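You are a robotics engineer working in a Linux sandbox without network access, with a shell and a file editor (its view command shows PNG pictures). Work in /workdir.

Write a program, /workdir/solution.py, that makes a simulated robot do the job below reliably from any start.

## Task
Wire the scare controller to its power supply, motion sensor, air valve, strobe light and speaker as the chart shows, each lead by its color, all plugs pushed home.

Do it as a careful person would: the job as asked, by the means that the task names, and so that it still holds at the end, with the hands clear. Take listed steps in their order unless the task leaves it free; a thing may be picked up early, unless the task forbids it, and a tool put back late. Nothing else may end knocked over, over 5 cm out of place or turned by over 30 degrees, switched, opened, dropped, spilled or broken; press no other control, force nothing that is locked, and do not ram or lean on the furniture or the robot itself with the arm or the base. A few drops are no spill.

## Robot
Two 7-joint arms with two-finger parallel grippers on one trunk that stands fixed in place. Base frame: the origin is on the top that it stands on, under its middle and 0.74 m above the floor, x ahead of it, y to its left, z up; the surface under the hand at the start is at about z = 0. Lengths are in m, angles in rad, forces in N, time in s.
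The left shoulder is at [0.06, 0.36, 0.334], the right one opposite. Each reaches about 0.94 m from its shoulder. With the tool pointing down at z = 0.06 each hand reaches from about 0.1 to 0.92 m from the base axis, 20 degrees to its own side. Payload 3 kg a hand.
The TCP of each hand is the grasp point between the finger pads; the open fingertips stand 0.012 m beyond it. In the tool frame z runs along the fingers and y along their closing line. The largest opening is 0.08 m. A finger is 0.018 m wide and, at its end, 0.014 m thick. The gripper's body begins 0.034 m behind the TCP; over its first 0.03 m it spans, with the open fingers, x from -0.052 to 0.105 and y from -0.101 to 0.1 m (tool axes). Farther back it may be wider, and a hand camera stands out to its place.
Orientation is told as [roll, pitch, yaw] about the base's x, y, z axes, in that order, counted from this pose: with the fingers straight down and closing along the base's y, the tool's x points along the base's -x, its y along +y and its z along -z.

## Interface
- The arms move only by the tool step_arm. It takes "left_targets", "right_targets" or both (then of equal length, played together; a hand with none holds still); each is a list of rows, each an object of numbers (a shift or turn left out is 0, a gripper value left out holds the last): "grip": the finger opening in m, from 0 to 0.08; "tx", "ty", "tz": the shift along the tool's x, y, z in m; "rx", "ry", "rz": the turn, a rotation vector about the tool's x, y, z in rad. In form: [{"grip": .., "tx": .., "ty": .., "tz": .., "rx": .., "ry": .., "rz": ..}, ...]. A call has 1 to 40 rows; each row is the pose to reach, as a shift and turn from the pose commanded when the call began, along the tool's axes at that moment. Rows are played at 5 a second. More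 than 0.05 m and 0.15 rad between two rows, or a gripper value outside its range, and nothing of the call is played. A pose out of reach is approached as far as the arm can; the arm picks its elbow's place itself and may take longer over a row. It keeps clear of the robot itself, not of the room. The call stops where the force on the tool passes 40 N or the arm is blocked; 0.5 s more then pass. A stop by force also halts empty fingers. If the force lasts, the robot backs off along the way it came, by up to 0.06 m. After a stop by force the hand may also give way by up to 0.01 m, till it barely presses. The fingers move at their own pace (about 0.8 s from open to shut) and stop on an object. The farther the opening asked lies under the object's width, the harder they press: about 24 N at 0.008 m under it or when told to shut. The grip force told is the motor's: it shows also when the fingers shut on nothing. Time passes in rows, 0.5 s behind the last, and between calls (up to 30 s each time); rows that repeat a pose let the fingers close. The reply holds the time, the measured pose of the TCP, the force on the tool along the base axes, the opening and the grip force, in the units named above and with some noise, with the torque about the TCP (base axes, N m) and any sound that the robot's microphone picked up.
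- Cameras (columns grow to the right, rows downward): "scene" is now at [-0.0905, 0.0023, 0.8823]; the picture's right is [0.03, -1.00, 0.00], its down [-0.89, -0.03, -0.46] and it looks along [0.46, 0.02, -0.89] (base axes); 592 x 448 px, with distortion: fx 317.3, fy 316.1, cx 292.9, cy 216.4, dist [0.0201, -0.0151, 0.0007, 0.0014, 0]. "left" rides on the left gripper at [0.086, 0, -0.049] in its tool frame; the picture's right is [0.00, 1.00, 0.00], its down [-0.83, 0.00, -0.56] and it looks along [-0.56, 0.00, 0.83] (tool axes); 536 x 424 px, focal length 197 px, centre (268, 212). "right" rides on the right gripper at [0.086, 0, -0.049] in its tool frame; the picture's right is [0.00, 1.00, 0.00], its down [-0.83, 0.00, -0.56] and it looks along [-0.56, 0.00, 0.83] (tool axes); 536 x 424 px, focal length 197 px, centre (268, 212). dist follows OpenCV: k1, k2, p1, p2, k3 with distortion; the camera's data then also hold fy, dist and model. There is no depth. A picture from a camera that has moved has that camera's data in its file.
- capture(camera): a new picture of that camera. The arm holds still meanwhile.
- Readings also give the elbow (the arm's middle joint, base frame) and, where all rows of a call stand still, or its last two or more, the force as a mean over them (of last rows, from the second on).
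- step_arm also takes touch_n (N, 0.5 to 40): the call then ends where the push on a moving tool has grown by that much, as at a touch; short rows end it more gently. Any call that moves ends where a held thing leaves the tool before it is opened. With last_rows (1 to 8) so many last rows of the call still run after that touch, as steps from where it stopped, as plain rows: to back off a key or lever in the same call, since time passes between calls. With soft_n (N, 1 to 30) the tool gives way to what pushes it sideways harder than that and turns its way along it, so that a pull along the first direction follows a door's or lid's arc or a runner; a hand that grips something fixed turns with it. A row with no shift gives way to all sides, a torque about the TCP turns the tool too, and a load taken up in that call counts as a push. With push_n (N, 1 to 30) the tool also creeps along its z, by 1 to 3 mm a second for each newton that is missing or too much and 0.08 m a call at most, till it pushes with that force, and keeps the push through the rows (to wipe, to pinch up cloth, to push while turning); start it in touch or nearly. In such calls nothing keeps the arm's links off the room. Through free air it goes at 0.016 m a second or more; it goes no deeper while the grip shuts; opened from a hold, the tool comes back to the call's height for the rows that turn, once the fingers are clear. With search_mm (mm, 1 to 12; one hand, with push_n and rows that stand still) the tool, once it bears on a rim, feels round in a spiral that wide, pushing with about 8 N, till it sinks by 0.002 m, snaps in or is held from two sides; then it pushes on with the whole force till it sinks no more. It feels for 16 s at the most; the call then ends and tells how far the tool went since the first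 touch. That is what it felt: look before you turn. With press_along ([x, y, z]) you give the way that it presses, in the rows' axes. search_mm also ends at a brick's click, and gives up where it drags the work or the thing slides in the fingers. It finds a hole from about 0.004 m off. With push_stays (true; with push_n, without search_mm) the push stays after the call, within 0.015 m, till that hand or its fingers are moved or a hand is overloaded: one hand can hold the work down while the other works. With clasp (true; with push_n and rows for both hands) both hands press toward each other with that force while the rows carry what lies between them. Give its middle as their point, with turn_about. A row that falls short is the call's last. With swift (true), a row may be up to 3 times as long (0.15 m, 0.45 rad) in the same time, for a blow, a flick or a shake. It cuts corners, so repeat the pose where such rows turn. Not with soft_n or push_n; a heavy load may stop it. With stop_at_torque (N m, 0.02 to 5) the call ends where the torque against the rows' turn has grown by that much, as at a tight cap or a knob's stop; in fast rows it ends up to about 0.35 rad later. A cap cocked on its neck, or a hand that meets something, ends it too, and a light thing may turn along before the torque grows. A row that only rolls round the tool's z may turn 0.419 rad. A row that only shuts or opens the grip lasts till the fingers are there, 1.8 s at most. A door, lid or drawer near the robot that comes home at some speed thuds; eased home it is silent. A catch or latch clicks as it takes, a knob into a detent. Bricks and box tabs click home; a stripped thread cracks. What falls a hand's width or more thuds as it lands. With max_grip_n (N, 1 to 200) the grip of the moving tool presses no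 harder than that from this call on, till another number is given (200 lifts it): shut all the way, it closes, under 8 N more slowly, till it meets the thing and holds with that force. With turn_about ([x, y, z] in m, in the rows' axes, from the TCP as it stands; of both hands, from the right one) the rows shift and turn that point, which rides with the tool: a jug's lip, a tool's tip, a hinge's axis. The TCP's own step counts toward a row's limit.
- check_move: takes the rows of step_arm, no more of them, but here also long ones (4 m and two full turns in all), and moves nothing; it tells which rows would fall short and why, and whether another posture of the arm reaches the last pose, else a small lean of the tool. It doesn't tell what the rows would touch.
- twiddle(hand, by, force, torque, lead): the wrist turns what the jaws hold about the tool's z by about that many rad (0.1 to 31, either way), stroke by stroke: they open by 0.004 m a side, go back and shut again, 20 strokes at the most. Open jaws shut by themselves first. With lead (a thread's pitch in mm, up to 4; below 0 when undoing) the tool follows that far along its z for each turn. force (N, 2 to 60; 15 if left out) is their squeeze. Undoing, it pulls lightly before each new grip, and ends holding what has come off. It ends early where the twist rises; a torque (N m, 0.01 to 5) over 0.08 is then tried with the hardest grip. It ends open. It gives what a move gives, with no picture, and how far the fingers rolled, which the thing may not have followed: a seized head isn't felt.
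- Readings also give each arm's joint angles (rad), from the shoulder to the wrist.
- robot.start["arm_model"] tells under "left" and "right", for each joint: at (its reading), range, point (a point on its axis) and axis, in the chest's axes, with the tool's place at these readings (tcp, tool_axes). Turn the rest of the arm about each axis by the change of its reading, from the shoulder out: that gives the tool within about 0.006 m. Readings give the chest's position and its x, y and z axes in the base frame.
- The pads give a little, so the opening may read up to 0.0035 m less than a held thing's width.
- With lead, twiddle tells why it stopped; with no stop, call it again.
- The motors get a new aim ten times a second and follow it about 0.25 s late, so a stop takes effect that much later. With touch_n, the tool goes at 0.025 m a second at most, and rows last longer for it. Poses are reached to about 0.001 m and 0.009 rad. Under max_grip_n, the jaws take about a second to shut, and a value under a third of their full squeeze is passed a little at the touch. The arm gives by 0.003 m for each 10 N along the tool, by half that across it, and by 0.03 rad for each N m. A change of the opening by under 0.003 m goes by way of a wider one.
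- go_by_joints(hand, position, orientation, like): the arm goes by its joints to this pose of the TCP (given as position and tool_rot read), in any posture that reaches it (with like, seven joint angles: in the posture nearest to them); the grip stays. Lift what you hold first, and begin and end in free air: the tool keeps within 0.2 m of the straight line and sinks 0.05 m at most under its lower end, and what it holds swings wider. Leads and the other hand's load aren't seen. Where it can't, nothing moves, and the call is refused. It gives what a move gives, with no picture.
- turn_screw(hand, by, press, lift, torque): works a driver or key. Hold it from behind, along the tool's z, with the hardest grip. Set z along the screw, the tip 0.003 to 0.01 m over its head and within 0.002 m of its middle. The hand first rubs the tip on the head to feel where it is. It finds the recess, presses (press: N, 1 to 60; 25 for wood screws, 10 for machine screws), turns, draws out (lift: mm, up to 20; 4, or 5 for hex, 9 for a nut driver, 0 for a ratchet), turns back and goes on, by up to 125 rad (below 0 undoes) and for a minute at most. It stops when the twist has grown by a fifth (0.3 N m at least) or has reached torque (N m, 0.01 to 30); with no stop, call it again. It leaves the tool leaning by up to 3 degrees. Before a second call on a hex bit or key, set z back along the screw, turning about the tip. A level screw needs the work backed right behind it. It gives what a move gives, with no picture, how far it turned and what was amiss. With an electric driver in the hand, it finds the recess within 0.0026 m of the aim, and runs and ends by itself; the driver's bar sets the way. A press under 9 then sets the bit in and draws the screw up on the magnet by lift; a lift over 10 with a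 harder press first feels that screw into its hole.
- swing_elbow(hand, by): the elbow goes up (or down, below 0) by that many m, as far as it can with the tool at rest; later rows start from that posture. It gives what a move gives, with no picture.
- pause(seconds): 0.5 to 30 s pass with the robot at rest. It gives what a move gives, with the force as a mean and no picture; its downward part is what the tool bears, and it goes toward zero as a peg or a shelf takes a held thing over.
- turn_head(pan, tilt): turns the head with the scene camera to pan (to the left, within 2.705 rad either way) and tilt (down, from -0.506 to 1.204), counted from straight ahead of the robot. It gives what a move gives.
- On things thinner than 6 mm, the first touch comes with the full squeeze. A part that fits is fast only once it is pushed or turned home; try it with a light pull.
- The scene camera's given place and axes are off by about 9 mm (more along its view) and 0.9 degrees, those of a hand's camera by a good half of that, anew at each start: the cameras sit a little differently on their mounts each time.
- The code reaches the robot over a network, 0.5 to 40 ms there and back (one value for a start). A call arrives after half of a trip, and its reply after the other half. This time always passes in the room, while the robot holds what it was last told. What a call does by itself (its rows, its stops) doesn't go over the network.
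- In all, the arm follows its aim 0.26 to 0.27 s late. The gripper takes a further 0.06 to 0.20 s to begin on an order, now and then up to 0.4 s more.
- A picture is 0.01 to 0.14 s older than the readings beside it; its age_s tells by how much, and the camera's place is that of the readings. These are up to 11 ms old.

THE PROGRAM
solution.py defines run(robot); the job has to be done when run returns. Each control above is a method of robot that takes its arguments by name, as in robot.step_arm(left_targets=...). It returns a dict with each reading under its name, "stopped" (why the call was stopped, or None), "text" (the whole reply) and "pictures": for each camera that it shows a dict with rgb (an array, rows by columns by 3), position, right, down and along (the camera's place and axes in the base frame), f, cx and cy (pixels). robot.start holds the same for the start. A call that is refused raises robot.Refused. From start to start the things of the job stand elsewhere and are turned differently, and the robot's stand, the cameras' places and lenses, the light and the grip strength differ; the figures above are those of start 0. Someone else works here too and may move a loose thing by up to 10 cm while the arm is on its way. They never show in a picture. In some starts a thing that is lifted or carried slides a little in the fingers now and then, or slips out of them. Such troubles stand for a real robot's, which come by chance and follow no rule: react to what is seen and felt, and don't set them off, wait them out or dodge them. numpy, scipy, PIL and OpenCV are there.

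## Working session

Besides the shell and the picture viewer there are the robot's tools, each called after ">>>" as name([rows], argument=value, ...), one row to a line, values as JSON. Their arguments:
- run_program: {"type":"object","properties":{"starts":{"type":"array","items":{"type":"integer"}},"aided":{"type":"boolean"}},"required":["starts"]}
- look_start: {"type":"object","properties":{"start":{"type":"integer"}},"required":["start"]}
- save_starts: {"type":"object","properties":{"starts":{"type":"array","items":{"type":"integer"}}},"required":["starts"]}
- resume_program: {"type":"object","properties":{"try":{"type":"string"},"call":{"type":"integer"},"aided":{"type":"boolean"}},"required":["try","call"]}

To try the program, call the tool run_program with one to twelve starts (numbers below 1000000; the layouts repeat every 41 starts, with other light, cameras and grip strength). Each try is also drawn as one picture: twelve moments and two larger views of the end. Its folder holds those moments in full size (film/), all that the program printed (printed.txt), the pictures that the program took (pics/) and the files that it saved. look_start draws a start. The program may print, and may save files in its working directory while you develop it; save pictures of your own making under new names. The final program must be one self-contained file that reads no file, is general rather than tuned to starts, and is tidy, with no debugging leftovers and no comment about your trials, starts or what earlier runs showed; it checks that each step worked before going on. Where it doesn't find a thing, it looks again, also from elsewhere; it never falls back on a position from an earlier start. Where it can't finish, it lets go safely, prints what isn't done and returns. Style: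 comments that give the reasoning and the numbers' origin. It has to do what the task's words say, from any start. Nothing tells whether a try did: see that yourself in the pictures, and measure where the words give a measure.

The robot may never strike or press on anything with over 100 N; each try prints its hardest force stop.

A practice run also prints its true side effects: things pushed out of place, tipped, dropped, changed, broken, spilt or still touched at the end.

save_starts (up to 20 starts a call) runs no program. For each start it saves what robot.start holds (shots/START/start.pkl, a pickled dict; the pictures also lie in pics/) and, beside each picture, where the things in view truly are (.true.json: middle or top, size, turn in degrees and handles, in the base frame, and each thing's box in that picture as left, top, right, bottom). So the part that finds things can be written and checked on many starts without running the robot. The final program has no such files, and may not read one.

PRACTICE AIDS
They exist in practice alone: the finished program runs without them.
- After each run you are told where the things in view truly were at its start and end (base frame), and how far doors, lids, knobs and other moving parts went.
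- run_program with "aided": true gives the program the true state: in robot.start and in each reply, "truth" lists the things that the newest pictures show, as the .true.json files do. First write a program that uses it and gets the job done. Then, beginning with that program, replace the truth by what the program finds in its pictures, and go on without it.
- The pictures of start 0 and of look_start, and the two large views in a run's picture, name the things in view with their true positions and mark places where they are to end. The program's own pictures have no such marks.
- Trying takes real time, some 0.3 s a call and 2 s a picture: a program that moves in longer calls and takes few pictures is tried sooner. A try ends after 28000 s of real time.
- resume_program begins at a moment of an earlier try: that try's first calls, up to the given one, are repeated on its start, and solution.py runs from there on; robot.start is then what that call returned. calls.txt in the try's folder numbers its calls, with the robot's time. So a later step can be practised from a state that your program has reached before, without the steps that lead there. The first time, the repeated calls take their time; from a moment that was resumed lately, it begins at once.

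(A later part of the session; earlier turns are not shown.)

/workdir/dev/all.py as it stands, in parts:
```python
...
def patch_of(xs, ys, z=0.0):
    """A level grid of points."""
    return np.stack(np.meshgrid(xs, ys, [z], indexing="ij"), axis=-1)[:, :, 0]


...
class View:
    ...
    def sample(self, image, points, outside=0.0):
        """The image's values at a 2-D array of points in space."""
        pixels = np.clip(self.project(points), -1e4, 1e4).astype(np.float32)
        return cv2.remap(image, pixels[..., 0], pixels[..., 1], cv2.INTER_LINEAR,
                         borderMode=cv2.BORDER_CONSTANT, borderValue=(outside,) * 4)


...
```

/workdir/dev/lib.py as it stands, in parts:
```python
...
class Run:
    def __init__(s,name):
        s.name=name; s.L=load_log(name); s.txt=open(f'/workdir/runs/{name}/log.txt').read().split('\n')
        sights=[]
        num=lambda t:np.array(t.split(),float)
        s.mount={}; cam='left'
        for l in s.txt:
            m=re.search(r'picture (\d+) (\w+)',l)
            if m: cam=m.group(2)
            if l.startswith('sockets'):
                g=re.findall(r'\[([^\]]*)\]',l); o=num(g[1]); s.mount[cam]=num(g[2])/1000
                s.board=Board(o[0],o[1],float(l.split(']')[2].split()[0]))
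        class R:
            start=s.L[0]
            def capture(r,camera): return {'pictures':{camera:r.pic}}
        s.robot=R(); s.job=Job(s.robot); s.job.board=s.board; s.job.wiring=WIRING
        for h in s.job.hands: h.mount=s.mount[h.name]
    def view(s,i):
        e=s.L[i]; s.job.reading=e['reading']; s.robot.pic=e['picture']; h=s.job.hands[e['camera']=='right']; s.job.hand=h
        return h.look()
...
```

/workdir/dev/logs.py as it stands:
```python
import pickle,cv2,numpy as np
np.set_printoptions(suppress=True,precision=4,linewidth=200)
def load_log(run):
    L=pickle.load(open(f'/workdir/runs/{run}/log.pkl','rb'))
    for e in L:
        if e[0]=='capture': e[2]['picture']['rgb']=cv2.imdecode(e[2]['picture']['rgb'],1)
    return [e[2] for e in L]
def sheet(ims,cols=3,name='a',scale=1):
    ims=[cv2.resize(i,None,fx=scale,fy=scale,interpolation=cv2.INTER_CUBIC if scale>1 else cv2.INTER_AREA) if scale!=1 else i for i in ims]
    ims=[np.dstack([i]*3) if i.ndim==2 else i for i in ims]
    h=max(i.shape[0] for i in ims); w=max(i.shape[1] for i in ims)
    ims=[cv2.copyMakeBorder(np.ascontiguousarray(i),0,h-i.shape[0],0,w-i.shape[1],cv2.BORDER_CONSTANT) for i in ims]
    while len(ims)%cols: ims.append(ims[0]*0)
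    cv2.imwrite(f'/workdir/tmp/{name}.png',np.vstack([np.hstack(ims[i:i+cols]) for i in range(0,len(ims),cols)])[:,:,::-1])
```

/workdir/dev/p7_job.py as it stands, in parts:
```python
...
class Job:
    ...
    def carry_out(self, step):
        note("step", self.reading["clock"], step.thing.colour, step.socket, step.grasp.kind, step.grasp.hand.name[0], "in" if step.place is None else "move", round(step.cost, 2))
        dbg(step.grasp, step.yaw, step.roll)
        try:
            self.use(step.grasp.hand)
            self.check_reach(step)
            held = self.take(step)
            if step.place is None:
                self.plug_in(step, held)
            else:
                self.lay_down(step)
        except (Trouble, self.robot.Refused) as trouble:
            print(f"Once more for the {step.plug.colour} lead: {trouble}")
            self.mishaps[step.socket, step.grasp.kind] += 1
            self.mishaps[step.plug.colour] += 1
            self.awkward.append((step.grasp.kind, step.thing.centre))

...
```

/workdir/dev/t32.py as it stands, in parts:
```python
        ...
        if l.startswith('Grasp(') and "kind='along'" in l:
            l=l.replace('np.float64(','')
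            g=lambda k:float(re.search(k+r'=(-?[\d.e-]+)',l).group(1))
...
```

View /workdir/tmp/a.png

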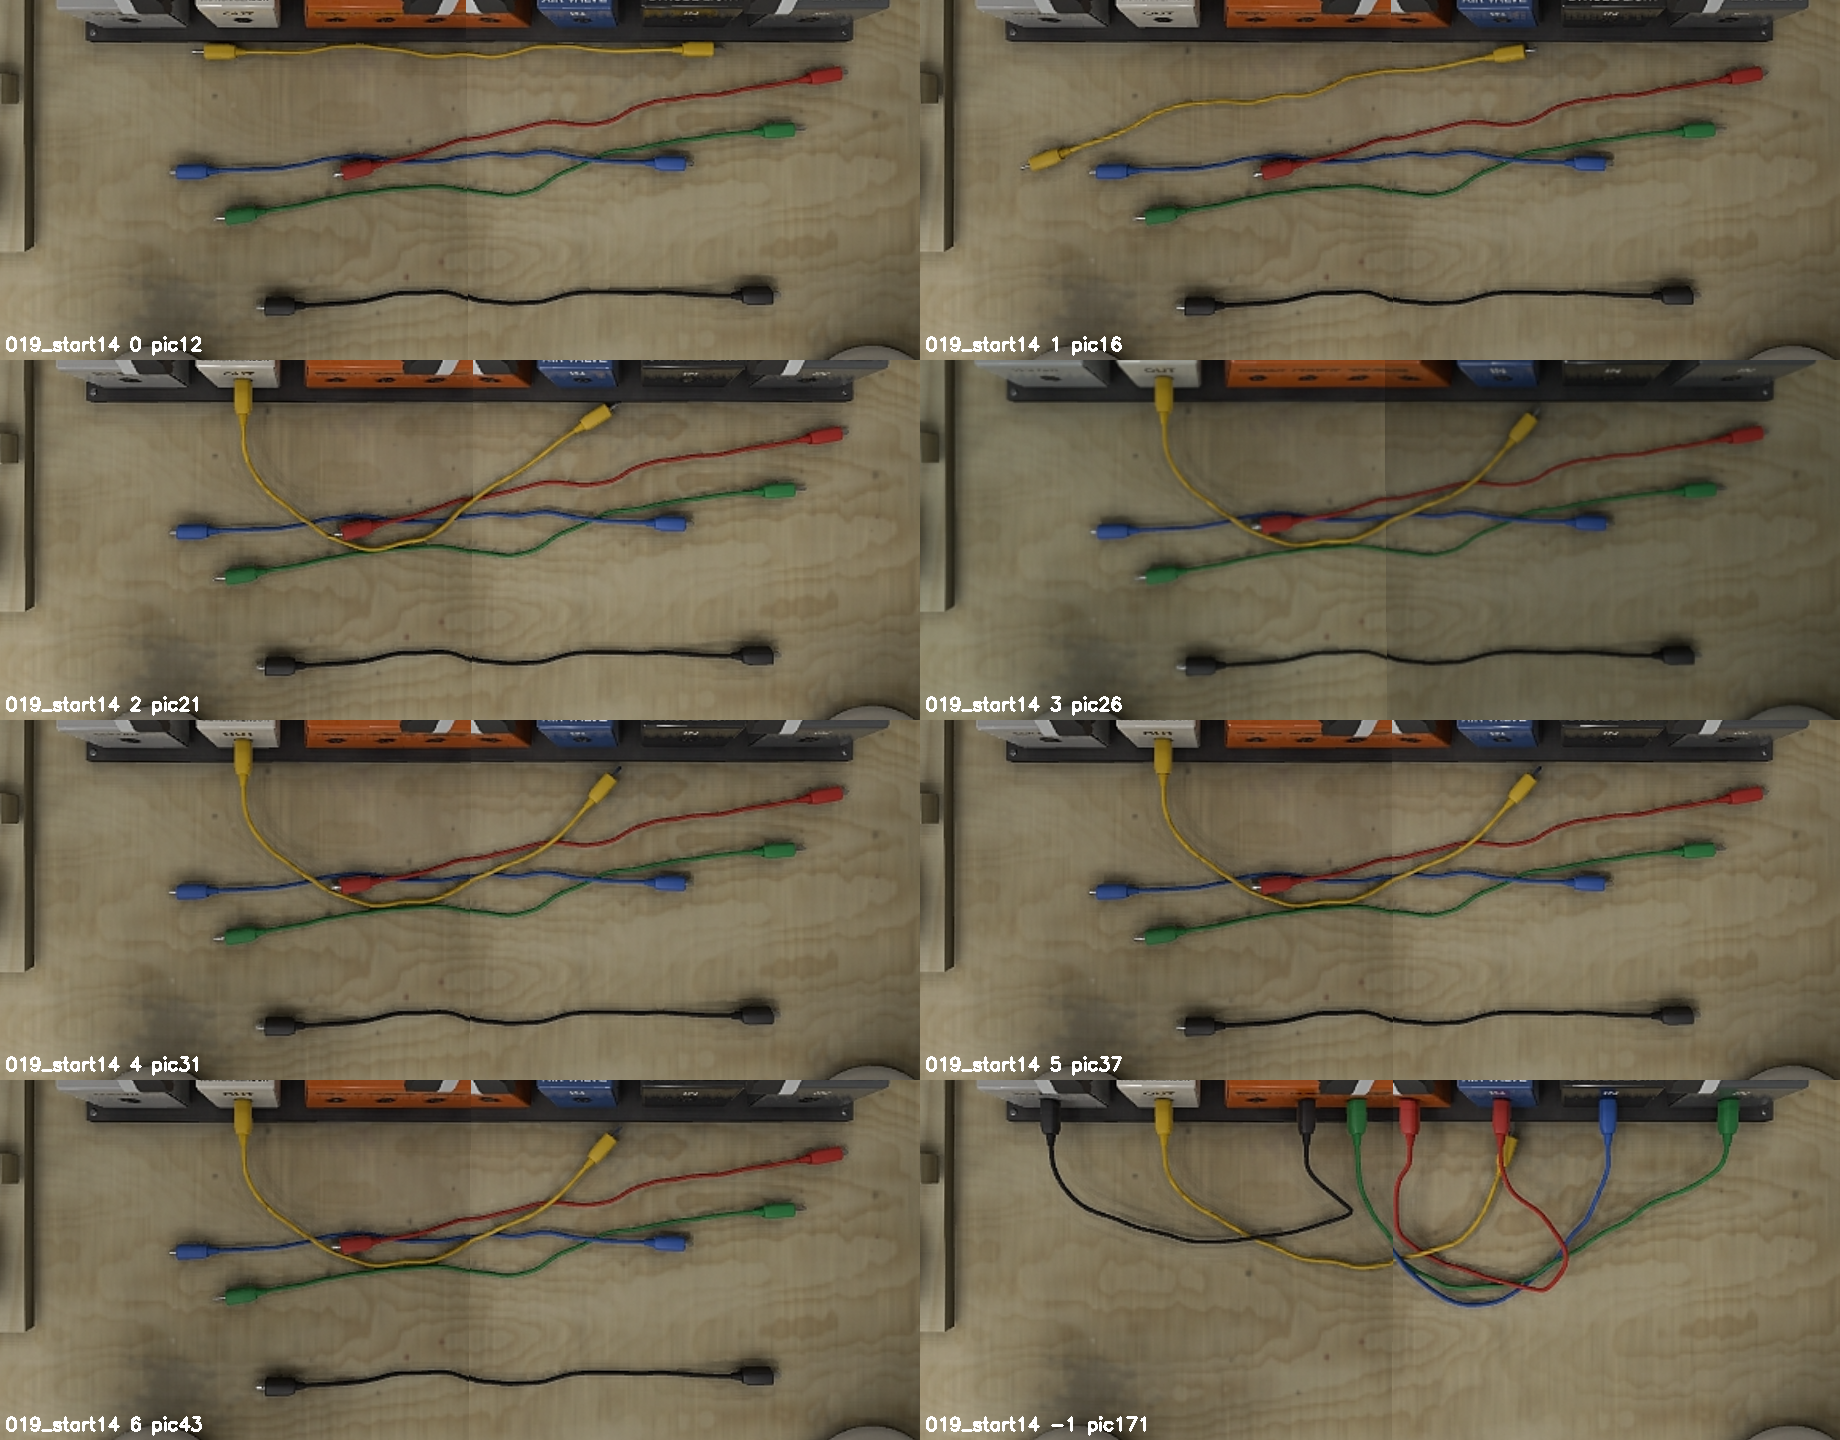

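```bash
cd /workdir/runs; S='s/<<run_path>.Hand object at 0x[0-9a-f]*>//; s/np.float64//g; s/stopped in row/row/; s/: the force on the tool changed by as much as was asked; the commanded pose now l*//; s/Once more for the //'; for r in 019_start14 019_start4 018_start24 018_start9; do echo "--- $r"; grep -E -B12 "snagged" $r/log.txt | grep -E "^== step|^Grasp|snagged|touch_n|w 0.0[01][0-4]" | grep -v "^Grasp" | sed -e "$S" | cut -c1-150; done
```

```text
--- 019_start14
== step 137.2 yellow 2 askew l move 2.34
    #87 l t=147.7 [0.413, -0.0799, 0.0178] [0.0, -0.4, -0.236] F [0.2, 0.8, 0.6] w 0.0402 {'touch_n': 3.0}   
    #89 l t=149.6 [0.404, -0.0848, 0.0239] [-0.01, -0.394, -0.264] F [-5.0, 1.2, 3.9] w 0.013 {'touch_n': 4.0} row 1 (left hand)i  
>> yellow lead: it snagged on something
== step 1023.7 yellow 2 cable r move 5.83
    #563 r t=1032.8 [0.341, -0.0536, 0.0124] [0.0, 0.0, -0.344] F [-0.4, 0.2, 0.0] w 0.0259 {'touch_n': 3.0} row 11 (right hand)  
    #564 r t=1034.3 [0.341, -0.0536, 0.0124] [0.0, 0.0, -0.344] F [-0.3, 0.7, 0.3] w 0.0021    
    #565 r t=1039.0 [0.2757, -0.011, 0.0291] [0.0, -0.007, -0.49] F [1.9, -1.0, -0.2] w 0.0021 {'touch_n': 4.0} row 6 (right hand)  
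>> yellow lead: it snagged on something
== step 1061.0 yellow 2 cable r move 6.61
    #585 r t=1069.8 [0.3222, -0.0329, 0.0126] [-0.002, 0.0, -0.374] F [-0.4, 0.2, 1.7] w 0.026 {'touch_n': 3.0} row 10 (right hand)  
    #586 r t=1070.9 [0.3222, -0.0329, 0.0126] [-0.002, 0.0, -0.374] F [-0.7, 0.5, 1.0] w 0.0022    
    #587 r t=1075.1 [0.2765, 0.01, 0.0306] [0.002, -0.002, -0.539] F [2.2, -1.7, -0.7] w 0.0022 {'touch_n': 4.0} row 6 (right hand)  
>> yellow lead: it snagged on something
== step 1093.3 yellow 2 cable r move 6.8
    #605 r t=1101.7 [0.3405, -0.0432, 0.0124] [0.006, 0.002, -0.382] F [0.9, -0.3, -0.5] w 0.0153 {'touch_n': 3.0} row 10 (right hand)  
    #606 r t=1102.7 [0.3405, -0.0432, 0.0123] [0.006, 0.002, -0.382] F [1.0, -0.5, -0.1] w 0.0022    
    #607 r t=1107.4 [0.2752, 0.0014, 0.0317] [0.005, 0.0, -0.431] F [2.7, -0.2, -0.2] w 0.0022 {'touch_n': 4.0} row 6 (right hand)  
>> yellow lead: it snagged on something
== step 1156.3 yellow 2 askew r move 8.99
    #646 r t=1165.7 [0.4003, -0.0689, 0.0164] [-0.007, -0.332, -0.105] F [0.5, -0.9, 0.3] w 0.0334 {'touch_n': 3.0}   
    #647 r t=1166.9 [0.4001, -0.0687, 0.0162] [-0.007, -0.332, -0.105] F [-0.1, -0.1, 0.1] w 0.0131    
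    #648 r t=1168.8 [0.3997, -0.0682, 0.0416] [-0.005, -0.332, -0.105] F [0.6, 0.0, -0.3] w 0.0131 {'touch_n': 4.0} row 2 (right hand)  
>> yellow lead: it snagged on something
== step 1185.7 yellow 2 across r in 6.33
    #666 r t=1195.1 [0.4042, -0.0707, 0.0199] [0.002, -0.349, -0.263] F [0.3, 0.1, 0.2] w 0.0238 {'touch_n': 3.0}   
    #667 r t=1196.1 [0.4042, -0.0706, 0.02] [0.002, -0.349, -0.263] F [0.1, 0.4, 0.2] w 0.0138    
    #668 r t=1198.1 [0.4022, -0.0703, 0.0468] [0.002, -0.349, -0.263] F [-0.6, -0.4, -0.8] w 0.0131 {'touch_n': 4.0} row 2 (right hand)  
>> yellow lead: it snagged on something
== step 1218.4 yellow 2 across r in 7.83
    #688 r t=1227.8 [0.4037, -0.0708, 0.0205] [0.002, -0.354, -0.31] F [0.6, -0.8, 1.1] w 0.0278 {'touch_n': 3.0}   
    #689 r t=1228.7 [0.4037, -0.0708, 0.0204] [0.002, -0.354, -0.31] F [-0.3, -0.6, -0.3] w 0.0138    
    #690 r t=1230.8 [0.4018, -0.0712, 0.0481] [0.004, -0.356, -0.31] F [0.1, 0.1, -0.3] w 0.0134 {'touch_n': 4.0} row 3 (right hand)  
>> yellow lead: it snagged on something
--- 019_start4
== step 649.8 green 4 cable r move 2.69
    #335 r t=660.5 [0.2888, 0.1166, 0.0127] [-0.007, 0.0, 1.574] F [0.1, 0.2, -0.3] w 0.015 {'touch_n': 3.0} row 10 (right hand)  
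    #336 r t=661.7 [0.2888, 0.1166, 0.0127] [-0.007, 0.0, 1.574] F [0.1, -0.5, 1.3] w 0.0031    
    #337 r t=664.5 [0.2697, 0.0941, 0.0309] [-0.005, -0.007, 1.455] F [2.2, 1.5, -0.4] w 0.0031 {'touch_n': 4.0} row 3 (right hand)  
>> green lead: it snagged on something
== step 686.4 green 4 cable r move 4.5
    #357 r t=697.6 [0.2876, 0.1259, 0.0124] [0.0, -0.003, 1.534] F [-0.3, -0.3, 0.5] w 0.0151 {'touch_n': 3.0} row 10 (right hand)  
    #358 r t=698.7 [0.2875, 0.1259, 0.0124] [0.0, -0.003, 1.532] F [0.3, 0.3, -0.3] w 0.0029    
    #359 r t=701.2 [0.2832, 0.1064, 0.0308] [0.002, 0.0, 1.497] F [1.9, 2.5, -0.3] w 0.0029 {'touch_n': 4.0} row 3 (right hand)  
>> green lead: it snagged on something
== step 718.8 green 4 across r in 5.37
    #377 r t=730.2 [0.2905, 0.1823, 0.0206] [0.004, -0.258, 1.48] F [0.9, -1.1, 0.9] w 0.0278 {'touch_n': 3.0} row 10 (right hand)  
    #378 r t=731.1 [0.291, 0.1825, 0.0227] [0.002, -0.263, 1.48] F [1.9, -1.3, 6.0] w 0.013    
    #379 r t=739.0 [0.3411, 0.0947, 0.1027] [-0.004, 0.501, 0.01] F [0.7, 1.5, -0.3] w 0.0135 {'touch_n': 4.0} row 20 (right hand)  
>> green lead: it snagged on something
--- 018_start24
== step 593.9 red 6 cable l move 3.87
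    #330 l t=604.6 [0.3235, 0.1295, 0.0127] [0.0, 0.007, -1.934] F [0.7, 0.2, -0.2] w 0.0152 {'touch_n': 3.0} row 9 (left hand)i  
    #331 l t=605.5 [0.3236, 0.1295, 0.0126] [0.0, 0.007, -1.934] F [0.1, 0.5, -0.5] w 0.0029    
    #332 l t=609.1 [0.2931, 0.0907, 0.0307] [0.0, -0.004, -1.974] F [1.5, 1.1, 1.0] w 0.003 {'touch_n': 4.0} row 4 (left hand)i  
>> red lead: it snagged on something
    #346 r t=634.5 [0.3192, 0.1285, 0.1019] [0.0, 0.0, 1.142] F [0.8, -0.5, -0.3] w 0.0148    
    #348 r t=636.0 [0.3188, 0.1299, 0.0445] [0.0, 0.002, 1.142] F [0.0, 0.4, -1.2] w 0.0148    
    #350 r t=636.8 [0.3173, 0.1301, 0.0293] [0.0, 0.002, 1.142] F [0.2, -0.6, 0.3] w 0.0148    
    #351 r t=639.3 [0.3171, 0.1283, 0.0125] [0.0, 0.0, 1.133] F [0.4, -0.4, 0.3] w 0.0148 {'touch_n': 3.0} row 10 (right hand)  
    #352 r t=640.6 [0.317, 0.1283, 0.0125] [0.0, 0.0, 1.133] F [-0.5, 0.6, 0.0] w 0.0028    
    #353 r t=643.8 [0.2874, 0.1066, 0.0295] [-0.002, -0.007, 1.067] F [0.9, -0.2, -0.6] w 0.0028 {'touch_n': 4.0} row 4 (right hand)  
>> red lead: it snagged on something
== step 661.0 red 6 across r in 5.17
    #371 r t=670.7 [0.3442, 0.1874, 0.0188] [0.0, -0.255, 1.141] F [-0.5, 0.2, -0.4] w 0.0284 {'touch_n': 3.0}   
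    #372 r t=671.6 [0.3442, 0.1874, 0.0188] [0.0, -0.255, 1.141] F [0.9, -0.5, 0.6] w 0.0135    
    #373 r t=678.8 [0.3375, 0.1079, 0.1062] [-0.002, -0.023, 0.79] F [0.9, 1.3, -1.4] w 0.0135 {'touch_n': 4.0} row 9 (right hand)  
>> red lead: it snagged on something
--- 018_start9
== step 445.5 yellow 2 cable l move 3.75
    #243 l t=457.2 [0.2957, -0.1281, 0.0125] [-0.002, 0.002, -1.573] F [0.3, -0.4, 0.7] w 0.015 {'touch_n': 3.0} row 11 (left hand)  
    #244 l t=458.1 [0.2956, -0.1281, 0.0125] [-0.002, 0.002, -1.573] F [-0.4, 0.6, 0.6] w 0.0033    
    #245 l t=462.5 [0.2717, -0.0649, 0.0305] [0.0, -0.004, -1.464] F [2.3, -1.8, 0.9] w 0.0032 {'touch_n': 4.0} row 6 (left hand)i  
>> yellow lead: it snagged on something
```

```bash
cd /workdir/dev; cat > t34.py <<'E'
from lib import *
# for every step that ended with the given trouble: the newest top view before it, with grasp (white) and stop (magenta)
pat=sys.argv[1]; ims=[]
for name in sys.argv[2:]:
    r=Run(name); T=r.txt
    for k,l in enumerate(T):
        if l.startswith('>>') and pat in l:
            s=max(i for i in range(k) if T[i].startswith('== step'))
            pic=[int(re.search(r'picture (\d+)',x).group(1)) for x in T[:s] if re.search(r'#\d+ picture',x)][-1]
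            P=[np.array(re.search(r'\[([^\]]*)\]',x).group(1).split(','),float) for x in T[s:k] if 'touch_n' in x]
            if not P: continue
            v=r.view(pic); c=P[0]
            g=patch_of(np.arange(-0.13,0.13,0.0006)+c[0],np.arange(-0.16,0.16,0.0006)+c[1],0.008)
            im=np.ascontiguousarray(v.sample(v.rgb,g)[::-1,::-1]); im=np.clip(im*1.4,0,255).astype(np.uint8)
            px=lambda p:(int((0.16-(p[1]-c[1]))/0.0006),int((0.13-(p[0]-c[0]))/0.0006))
            cv2.circle(im,px(P[0]),7,(255,255,255),1); cv2.arrowedLine(im,px(P[0]),px(P[-1]),(255,0,255),1)
            cv2.putText(im,name+' '+' '.join(T[s].split()[3:8]),(5,425),0,0.55,(255,255,255),2); ims.append(im)
sheet(ims[:12],3)
E
python3 t34.py snagged 019_start4 018_start24 018_start9 016_start0 016_start3 016_start5 016_start20
```

```text
(no output)
```

View /workdir/tmp/a.png

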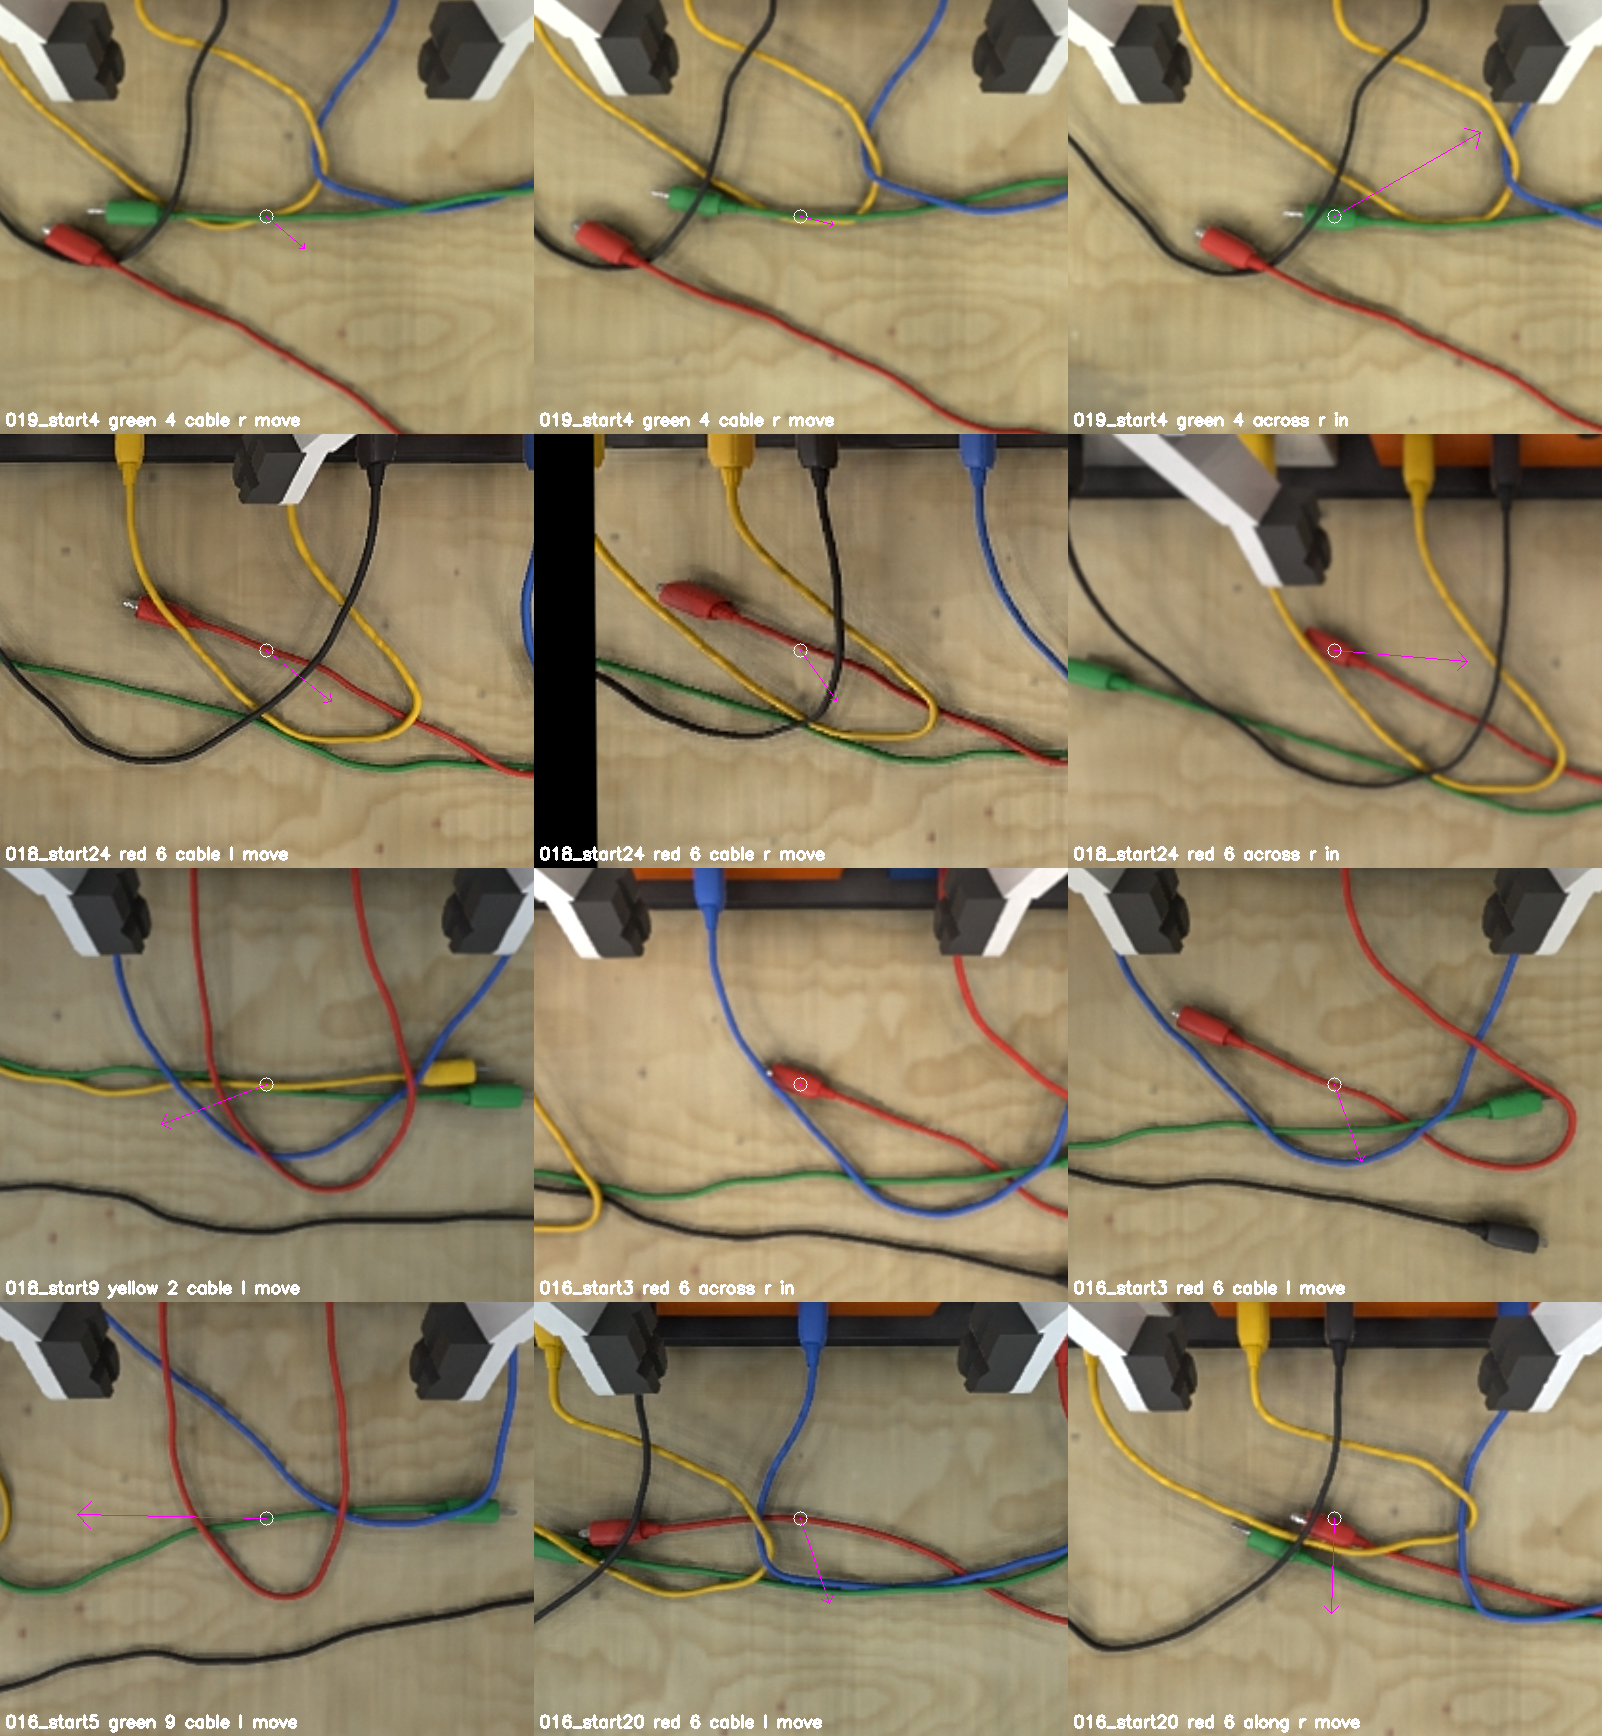

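```bash
cd /workdir/runs; S='s/<<run_path>.Hand object at 0x[0-9a-f]*>//; s/np.float64//g; s/stopped in row/row/; s/: the force on the tool changed by as much as was asked; the commanded pose now l*//; s/Once more for the //'; for r in 019_start17 019_start21 019_start14; do echo "--- $r"; grep -E "^option black 0|^== step.*black|^>>.*black" $r/log.txt | sed -e "$S" | awk '/^option/{o=$0;next}{if(o)print o; o=""; print}' | sed 's/array//; s/  */ /g' | cut -c1-170; done; grep -h "ELBOW" 019_start18/log.txt | sort -t, -k2 | tail -3; grep -B3 -A3 "ELBOW.*-0.585" 019_start18/log.txt | cut -c1-200
```

```text
--- 019_start17
option black 0 [0.1086 0.177 0.0071] 104 m0.83 c0.00 pinned None False (0.13, 'across', 'right', None)
== step 541.2 black 0 across r in 0.13
>> black lead: the arm can't make that move
option black 0 [0.1096 0.1771 0.0063] 108 m0.80 c0.00 pinned None False (1.89, 'cable', 'right', ([0.1536, 0.1303, 0.012 , 1.8836, 0. , 0. ]))
== step 560.0 black 3 along l move 1.67
option black 0 [0.118 0.1452 0.0076] 111 m0.76 c0.00 pinned None False (1.37, 'along', 'right', ([0.1544, 0.1396, 0.0225, 0.3582, 0.09 , 0. ]))
== step 601.0 black 3 across l in 0.23
option black 0 [0.0995 0.1973 0.0065] 89 m0.79 c0.00 pinned None False (1.92, 'cable', 'right', ([0.1252, 0.1793, 0.012 , 1.5571, 0. , 0. ]))
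== step 656.7 black 0 cable r move 1.92
option black 0 [0.1259 0.2147 0.0072] 87 m0.75 c0.00 pinned None False (1.81, 'across', 'right', None)
== step 694.8 black 0 across r in 1.81
>> black lead: the arm can't make that move
option black 0 [0.126 0.2148 0.0072] 88 m0.75 c0.00 pinned None False (2.08, 'cable', 'right', ([0.1541, 0.1643, 0.012 , 1.5274, 0. , 0. ]))
== step 708.5 black 0 cable r move 2.08
>> black lead: the arm can't make that move
option black 0 [0.1259 0.2149 0.0072] 87 m0.75 c0.00 pinned None False (2.53, 'askew', 'right', ([0.1557, 0.1997, 0.0175, 1.5146, 0.33 , 0. ]))
== step 722.3 black 0 askew r move 2.53
option black 0 [0.1563 0.2133 0.0071] 82 m0.78 c0.00 pinned None False (1.98, 'along', 'right', ([0.1915, 0.1992, 0.0209, 2.998 , 0.4 , 0. ]))
== step 756.7 black 0 along r move 1.98
option black 0 [0.1818 0.201 0.007 ] 73 m0.82 c0.00 pinned None False (2.2, 'along', 'right', ([0.217 , 0.1846, 0.022 , 2.8413, 0.09 , 0. ]))
== step 794.7 black 0 along r move 2.2
option black 0 [0.211 0.1881 0.007 ] 59 m0.83 c0.00 pinned None False (2.47, 'along', 'right', ([0.2318, 0.1543, 0.022 , 2.607 , 0.09 , 0. ]))
== step 832.7 black 0 along r move 2.47
option black 0 [0.2283 0.1579 0.0071] 53 m0.80 c0.00 pinned None False (2.51, 'reversed', 'right', ([0.262 , 0.1417, 0.0155, 4.064 , 0.26 , 0. ]))
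== step 869.5 black 0 reversed r move 2.51
option black 0 [0.2598 0.1431 0.007 ] 46 m0.85 c0.00 pinned None False (3.05, 'across', 'right', None)
== step 909.6 black 0 across r in 3.05
--- 019_start21
option black 0 [0.1887 0.261 0.0071] 94 m0.78 c0.00 pinned None False (0.66, 'across', 'right', None)
== step 841.9 black 0 across r in 0.66
>> black lead: the arm can't make that move
option black 0 [0.1906 0.2601 0.0069] 92 m0.78 c0.00 pinned None False (1.4, 'along', 'right', ([0.1911, 0.2151, 0.021 , 3.1798, 0.33 , 0. ]))
== step 860.5 black 3 across l in 0.28
option black 0 [0.1911 0.3007 0.0072] 68 m0.72 c0.00 pinned None False (1.42, 'along', 'right', ([0.2816, 0.2727, 0.021 , 2.7541, 0.4 , 0. ]))
== step 924.0 black 0 along r move 1.42
>> black lead: the arm can't make that move
option black 0 [0.1914 0.301 0.0072] 68 m0.71 c0.00 pinned None False (2.09, 'cable', 'right', ([0.2616, 0.1425, 0.012 , 1.9874, 0. , 0. ]))
== step 945.2 black 0 cable r move 2.09
option black 0 [0.2522 0.2252 0.0071] 55 m0.75 c0.00 pinned None False (1.42, 'reversed', 'right', ([0.2779, 0.2024, 0.0185, 4.0969, 0.26 , 0. ]))
== step 979.7 black 0 reversed r move 1.42
option black 0 [0.2766 0.2042 0.0071] 46 m0.79 c0.00 pinned None False (1.65, 'reversed', 'right', ([0.2942, 0.1701, 0.0155, 3.9388, 0.26 , 0. ]))
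== step 1020.6 black 0 reversed r move 1.65
option black 0 [0.2924 0.1722 0.007 ] 37 m0.87 c0.00 pinned None False (1.52, 'across', 'right', None)
== step 1061.6 black 0 across r in 1.52
--- 019_start14
option black 0 [0.1764 0.235 0.0069] 91 m0.72 c0.00 pinned None False (1.01, 'across', 'right', None)
== step 807.0 black 0 across r in 1.01
>> black lead: the arm can't make that move
option black 0 [0.1766 0.2348 0.007 ] 91 m0.74 c0.00 pinned None False (1.35, 'along', 'right', ([0.2045, 0.2057, 0.0215, 3.1555, 0.25 , 0. ]))
== step 826.7 black 3 across l in 0.36
>> black lead: the arm can't make that move
option black 0 [0.1767 0.2342 0.007 ] 91 m0.83 c0.00 pinned None False (1.36, 'along', 'right', ([0.2045, 0.2057, 0.0215, 3.1628, 0.25 , 0. ]))
== step 835.4 black 0 along r move 1.36
option black 0 [0.2009 0.2076 0.0071] 93 m0.78 c0.00 pinned None False (1.61, 'along', 'right', ([0.2321, 0.1907, 0.022 , 3.1895, 0.09 , 0. ]))
== step 880.7 black 0 along r move 1.61
option black 0 [0.2301 0.1918 0.007 ] 93 m0.81 c0.00 pinned None False (1.58, 'across', 'right', None)
== step 921.8 black 0 across r in 1.58
== step 971.8 black 3 across r in 1.21
>> Not done: the black plug for socket 1 from the left has not been pressed home.
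>> Not done: the black plug for socket 4 from the left has not been pressed home.
    ELBOW [0.1366, -0.5747, 0.5659] [1.6, -0.613, -2.149, 2.669, -1.887, 0.358, 1.176]
    ELBOW [0.1335, -0.5767, 0.5685] [1.604, -0.614, -2.147, 2.669, -1.862, 0.363, 1.157]
    ELBOW [0.0107, -0.585, 0.564] [0.99, -0.777, -1.499, 2.834, -1.45, 0.641, 0.757]
    #432 r t=873.9 [0.4286, -0.4251, 0.0481] [-0.002, -0.251, -0.004] F [0.9, 0.8, -0.7] w 0.0277    
    ELBOW [0.1122, -0.4802, 0.6365] [1.258, -0.272, -1.747, 2.824, -1.3, 0.147, 0.759]
    #433 r t=875.2 [0.4252, -0.4246, 0.1146] [-0.002, -0.259, -0.004] F [-0.9, 0.4, 0.5] w 0.0277    
    ELBOW [0.0107, -0.585, 0.564] [0.99, -0.777, -1.499, 2.834, -1.45, 0.641, 0.757]
    #434 r t=877.0 [0.4235, -0.4257, 0.1464] [-0.004, -0.26, -0.004] F [0.2, 0.0, 0.0] w 0.0277   right hand out of reach, approached as far as the arm can: row 2 (row 2: the arm would meet the robot'
== cannot rise
    ELBOW [0.0925, -0.5692, 0.5852] [1.358, -0.757, -1.171, 2.409, -0.742, 1.203, 0.634]
```

```bash
cd /workdir/runs; S='s/<<run_path>.Hand object at 0x[0-9a-f]*>//; s/np.float64//g; s/stopped in row/row/; s/: the force on the tool changed by as much as was asked; the commanded pose now l*//; s/Once more for the //'; awk '/== step .* black 3 across/{c++} c==1' 019_start22/log.txt | head -44 | sed -e "$S" | cut -c1-250; echo; grep -B9 -A12 "== missed" 019_start14/log.txt | sed -e "$S" | cut -c1-330
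```

```text
== step 389.3 black 3 across l in 0.95
Grasp(hand=, kind='across', turn=0.0, lean=0.35, opening=0.028, low=0.0015, offset=(0.0, 0.0), cost=0.08999999999999997) -1.7859950392303867 -0.0
    #202 l t=396.5 [0.2831, -0.4458, 0.1065] [-0.001, -0.346, -1.784] F [-0.2, -0.1, -0.2] w 0.0276    
    #203 picture 51 left
aim 1 [ 0.2844 -0.4432  0.0077] [-102.6476    1.1493] m0.89 c0.00 ERR [-1.8  0.   0.7] tilt 90/89 yaw 169.0
    #204 l t=398.0 [0.2848, -0.4409, 0.0473] [0.0, -0.354, -1.794] F [1.7, -0.3, -0.3] w 0.0276    
    #205 picture 52 left
aim 2 [ 0.2842 -0.4446  0.0052] [-102.6364    8.9426] m0.89 c0.00 ERR [-0.7  0.1 -1.7] tilt 90/81 yaw 169.0
    #206 l t=398.9 [0.285, -0.4416, 0.0341] [0.0, -0.356, -1.794] F [0.7, -0.8, 0.3] w 0.0276    
    #207 l t=401.5 [0.2847, -0.441, 0.015] [-0.002, -0.347, -1.792] F [0.1, 0.0, 0.3] w 0.0276 {'touch_n': 3.0}   
    #208 l t=402.7 [0.285, -0.4409, 0.0147] [-0.002, -0.347, -1.787] F [0.1, 0.3, -0.7] w 0.0133    
    #209 l t=427.9 [0.3407, 0.0879, 0.1058] [0.002, 0.501, -0.003] F [0.7, -0.3, -1.7] w 0.0133 {'touch_n': 4.0}   
    #210 picture 53 left
held [-0.0009  0.      0.0085] 10.939463096123532 prior ERR [-0.4 -0.1 -0.5] tilt 41/130 yaw 0.0 seen ERR [-5.6 -0.8 -2.6] tilt 41/121 yaw 0.0 m0.91 c0.00
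    #211 l t=432.6 [0.3993, 0.089, 0.0528] [0.002, -0.052, 0.004] F [-0.3, 0.1, -0.4] w 0.0133 {'touch_n': 4.0}   
    #212 l t=433.3 [0.4094, 0.0892, 0.0514] [0.002, -0.05, 0.004] F [-0.1, -0.9, 0.2] w 0.0133    
    #213 l t=434.1 [0.4196, 0.0893, 0.0522] [0.002, -0.051, -0.005] F [-0.1, 0.3, 0.0] w 0.0133    
    #214 l t=435.8 [0.4261, 0.0886, 0.0528] [0.002, -0.051, -0.005] F [-2.3, 0.0, 0.7] w 0.0133 {'touch_n': 5.0} row 6 (left hand)i  
pushed [13.1116  0.1413 -0.4611] False
    #215 l t=445.1 [0.4305, 0.0892, 0.0577] [0.002, -0.005, -0.005] F [-1.9, -0.7, -0.6] w 0.0133 {'push_n': 20.0, 'search_mm': 6.0} row 5 (left hand): it sank and bears again, or is held from two sides; the commanded pose is now th the left tool wen
searched [ 8.7116 -0.4587 -5.3611] False
== missed [ 9. -0. -5.]
    #216 l t=446.4 [0.415, 0.088, 0.0575] [0.002, -0.005, -0.005] F [-0.3, -0.5, 0.0] w 0.0133    
    #217 l t=452.1 [0.3395, 0.0893, 0.1049] [-0.005, 0.501, -0.002] F [-0.4, -0.1, -0.3] w 0.0133 {'touch_n': 4.0}   
    #218 picture 54 left
held [ 0.0042 -0.0011  0.0105] 1.8487721053497312 prior ERR [-4.9  0.3 -2.1] tilt 42/121 yaw 0.0 seen ERR [-5.9 -0.5 -1. ] tilt 42/124 yaw 0.0 m0.93 c0.00
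    #219 l t=456.9 [0.3996, 0.0898, 0.051] [0.002, -0.092, 0.002] F [-0.8, 0.4, -0.7] w 0.0133 {'touch_n': 4.0}   
    #220 l t=457.7 [0.4096, 0.0898, 0.0515] [0.002, -0.092, -0.007] F [1.3, -0.2, 0.3] w 0.0133    
    #221 l t=458.4 [0.419, 0.088, 0.0515] [0.002, -0.101, 0.002] F [-0.3, 0.1, 0.7] w 0.0133    
    #222 l t=459.9 [0.4254, 0.089, 0.0521] [0.002, -0.101, 0.002] F [-2.4, 0.4, 0.8] w 0.0133 {'touch_n': 5.0} row 5 (left hand)i  
pushed [14.4275  0.2477 -0.5977] False
    #223 l t=468.2 [0.4308, 0.0897, 0.0562] [-0.009, -0.052, -0.014] F [-1.1, 0.4, -0.3] w 0.0133 {'push_n': 20.0, 'search_mm': 6.0} row 5 (left hand): it sank and bears again, or is held from two sides; the commanded pose is now th the left tool wen
searched [ 9.0275 -0.4523 -4.6977] False
== missed [ 9. -0. -5.]
    #224 l t=469.5 [0.4156, 0.0892, 0.0551] [-0.009, -0.051, -0.014] F [1.0, 0.3, -0.3] w 0.0133    
    #225 l t=475.3 [0.3392, 0.0894, 0.1047] [-0.003, 0.499, -0.002] F [-0.1, -0.1, -0.5] w 0.0133 {'touch_n': 4.0}   
    #226 picture 55 left
held [ 0.0052 -0.0009  0.0091] 5.393252881881895 prior ERR [-6.   0.4 -1.3] tilt 44/124 yaw 0.0 seen ERR [-7.2 -0.1 -0.3] tilt 44/126 yaw 0.0 m0.93 c0.00
>> black lead: the plug has tipped too far in the fingers
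    #227 l t=500.6 [0.2846, -0.4409, 0.027] [-0.004, -0.347, -1.782] F [-0.1, -0.1, -0.4] w 0.0133 {'touch_n': 12.0}   
    #228 l t=502.6 [0.2863, -0.4407, 0.0167] [-0.004, -0.347, -1.782] F [-0.5, -0.1, -0.3] w 0.0133 {'touch_n': 4.0}   
    #229 l t=503.6 [0.2853, -0.4408, 0.017] [-0.004, -0.347, -1.782] F [0.2, 0.4, 0.2] w 0.0214    
    #230 l t=505.5 [0.2841, -0.4404, 0.2194] [-0.004, -0.347, -1.782] F [0.2, 0.5, 0.1] w 0.0214    
    #231 l t=507.9 [0.4203, -0.175, 0.2197] [0.005, 0.594, 0.004] F [-0.6, -0.2, 0.0] w 0.0214    J [0.564, 0.689, 0.384, 1.408, 0.218, 1.466, 0.85]

    #211 picture 59 right
held [-0.0007  0.0025  0.0128] 15.97318435439951 prior ERR [-0.   0.5  5.1] tilt 46/134 yaw -82.0 seen ERR [-1.5  0.8  0.3] tilt 46/135 yaw -82.0 m0.96 c0.00
    #212 r t=378.1 [0.3914, 0.0072, 0.0581] [-0.004, -0.291, -0.004] F [0.1, 0.4, -0.4] w 0.0118 {'touch_n': 4.0}   
    #213 r t=378.9 [0.4028, 0.0067, 0.0591] [-0.003, -0.291, 0.002] F [-0.1, 0.4, -0.2] w 0.0118    
    #214 r t=379.6 [0.4122, 0.0065, 0.0589] [0.005, -0.292, 0.002] F [0.1, -0.5, 0.1] w 0.0117    
    #215 r t=381.5 [0.423, 0.0081, 0.0594] [0.005, -0.291, -0.005] F [0.1, -0.1, 0.4] w 0.0001 {'touch_n': 5.0} row 7 (right hand): the held thing left the tool; the commanded pose is now the measured one  
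pushed [ 9.7873 -0.7613 -0.5199] False
    #216 r t=388.3 [0.4388, 0.0051, 0.0595] [-0.009, -0.291, 0.002] F [-0.1, 0.3, 0.1] w 0.0001 {'push_n': 20.0, 'search_mm': 6.0} row 5 (right hand): the force on the tool passed its limit at 40 N (the readings are from after the the right tool went since the first touch: [0.0, -0.0023, -0.0003] 
searched [-6.0127  2.2387 -0.6199] False
== missed [-6.  2. -1.]
    #217 r t=389.6 [0.423, 0.0051, 0.0596] [-0.009, -0.291, 0.003] F [0.0, -0.3, 0.0] w 0.0001    
>> red lead: the plug did not go in
    #218 r t=391.2 [0.4232, 0.0033, 0.2196] [-0.01, -0.291, 0.002] F [-0.2, -0.1, -0.2] w 0.0001    
    #219 r t=393.0 [0.4206, -0.1243, 0.2195] [-0.002, 0.593, 0.001] F [-0.1, -0.3, 0.4] w 0.0001    J [0.557, 0.119, -0.091, 2.199, 0.267, 1.375, 0.337]
    #220 r t=394.2 [0.4205, -0.1244, 0.2196] [-0.004, 0.593, -0.008] F [-0.1, -0.2, -1.0] w 0.0797    
    #221 picture 60 right
    #222 r t=396.9 [0.42, 0.2194, 0.2227] [0.004, 0.592, 0.003] F [-0.4, 0.3, 0.1] w 0.0797    
    #223 picture 61 right
option red 6 [0.4161 0.0646 0.0071] -22 m0.83 c0.00 pinned None False (1.83, 'askew', 'right', array([ 0.3472,  0.0709,  0.0173, -0.0879,  0.33  ,  0.    ]))
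    #224 r t=401.4 [0.459, 0.069, 0.1409] [0.005, 0.599, 0.005] F [0.0, -0.5, 0.5] w 0.0797    
    #225 picture 62 right
option red 6 [0.4165 0.0649 0.007 ] -23 m0.85 c0.00 pinned None False (1.83, 'askew', 'right', array([ 0.3466,  0.0573,  0.0176, -0.3958,  0.4   ,  0.    ]))
```

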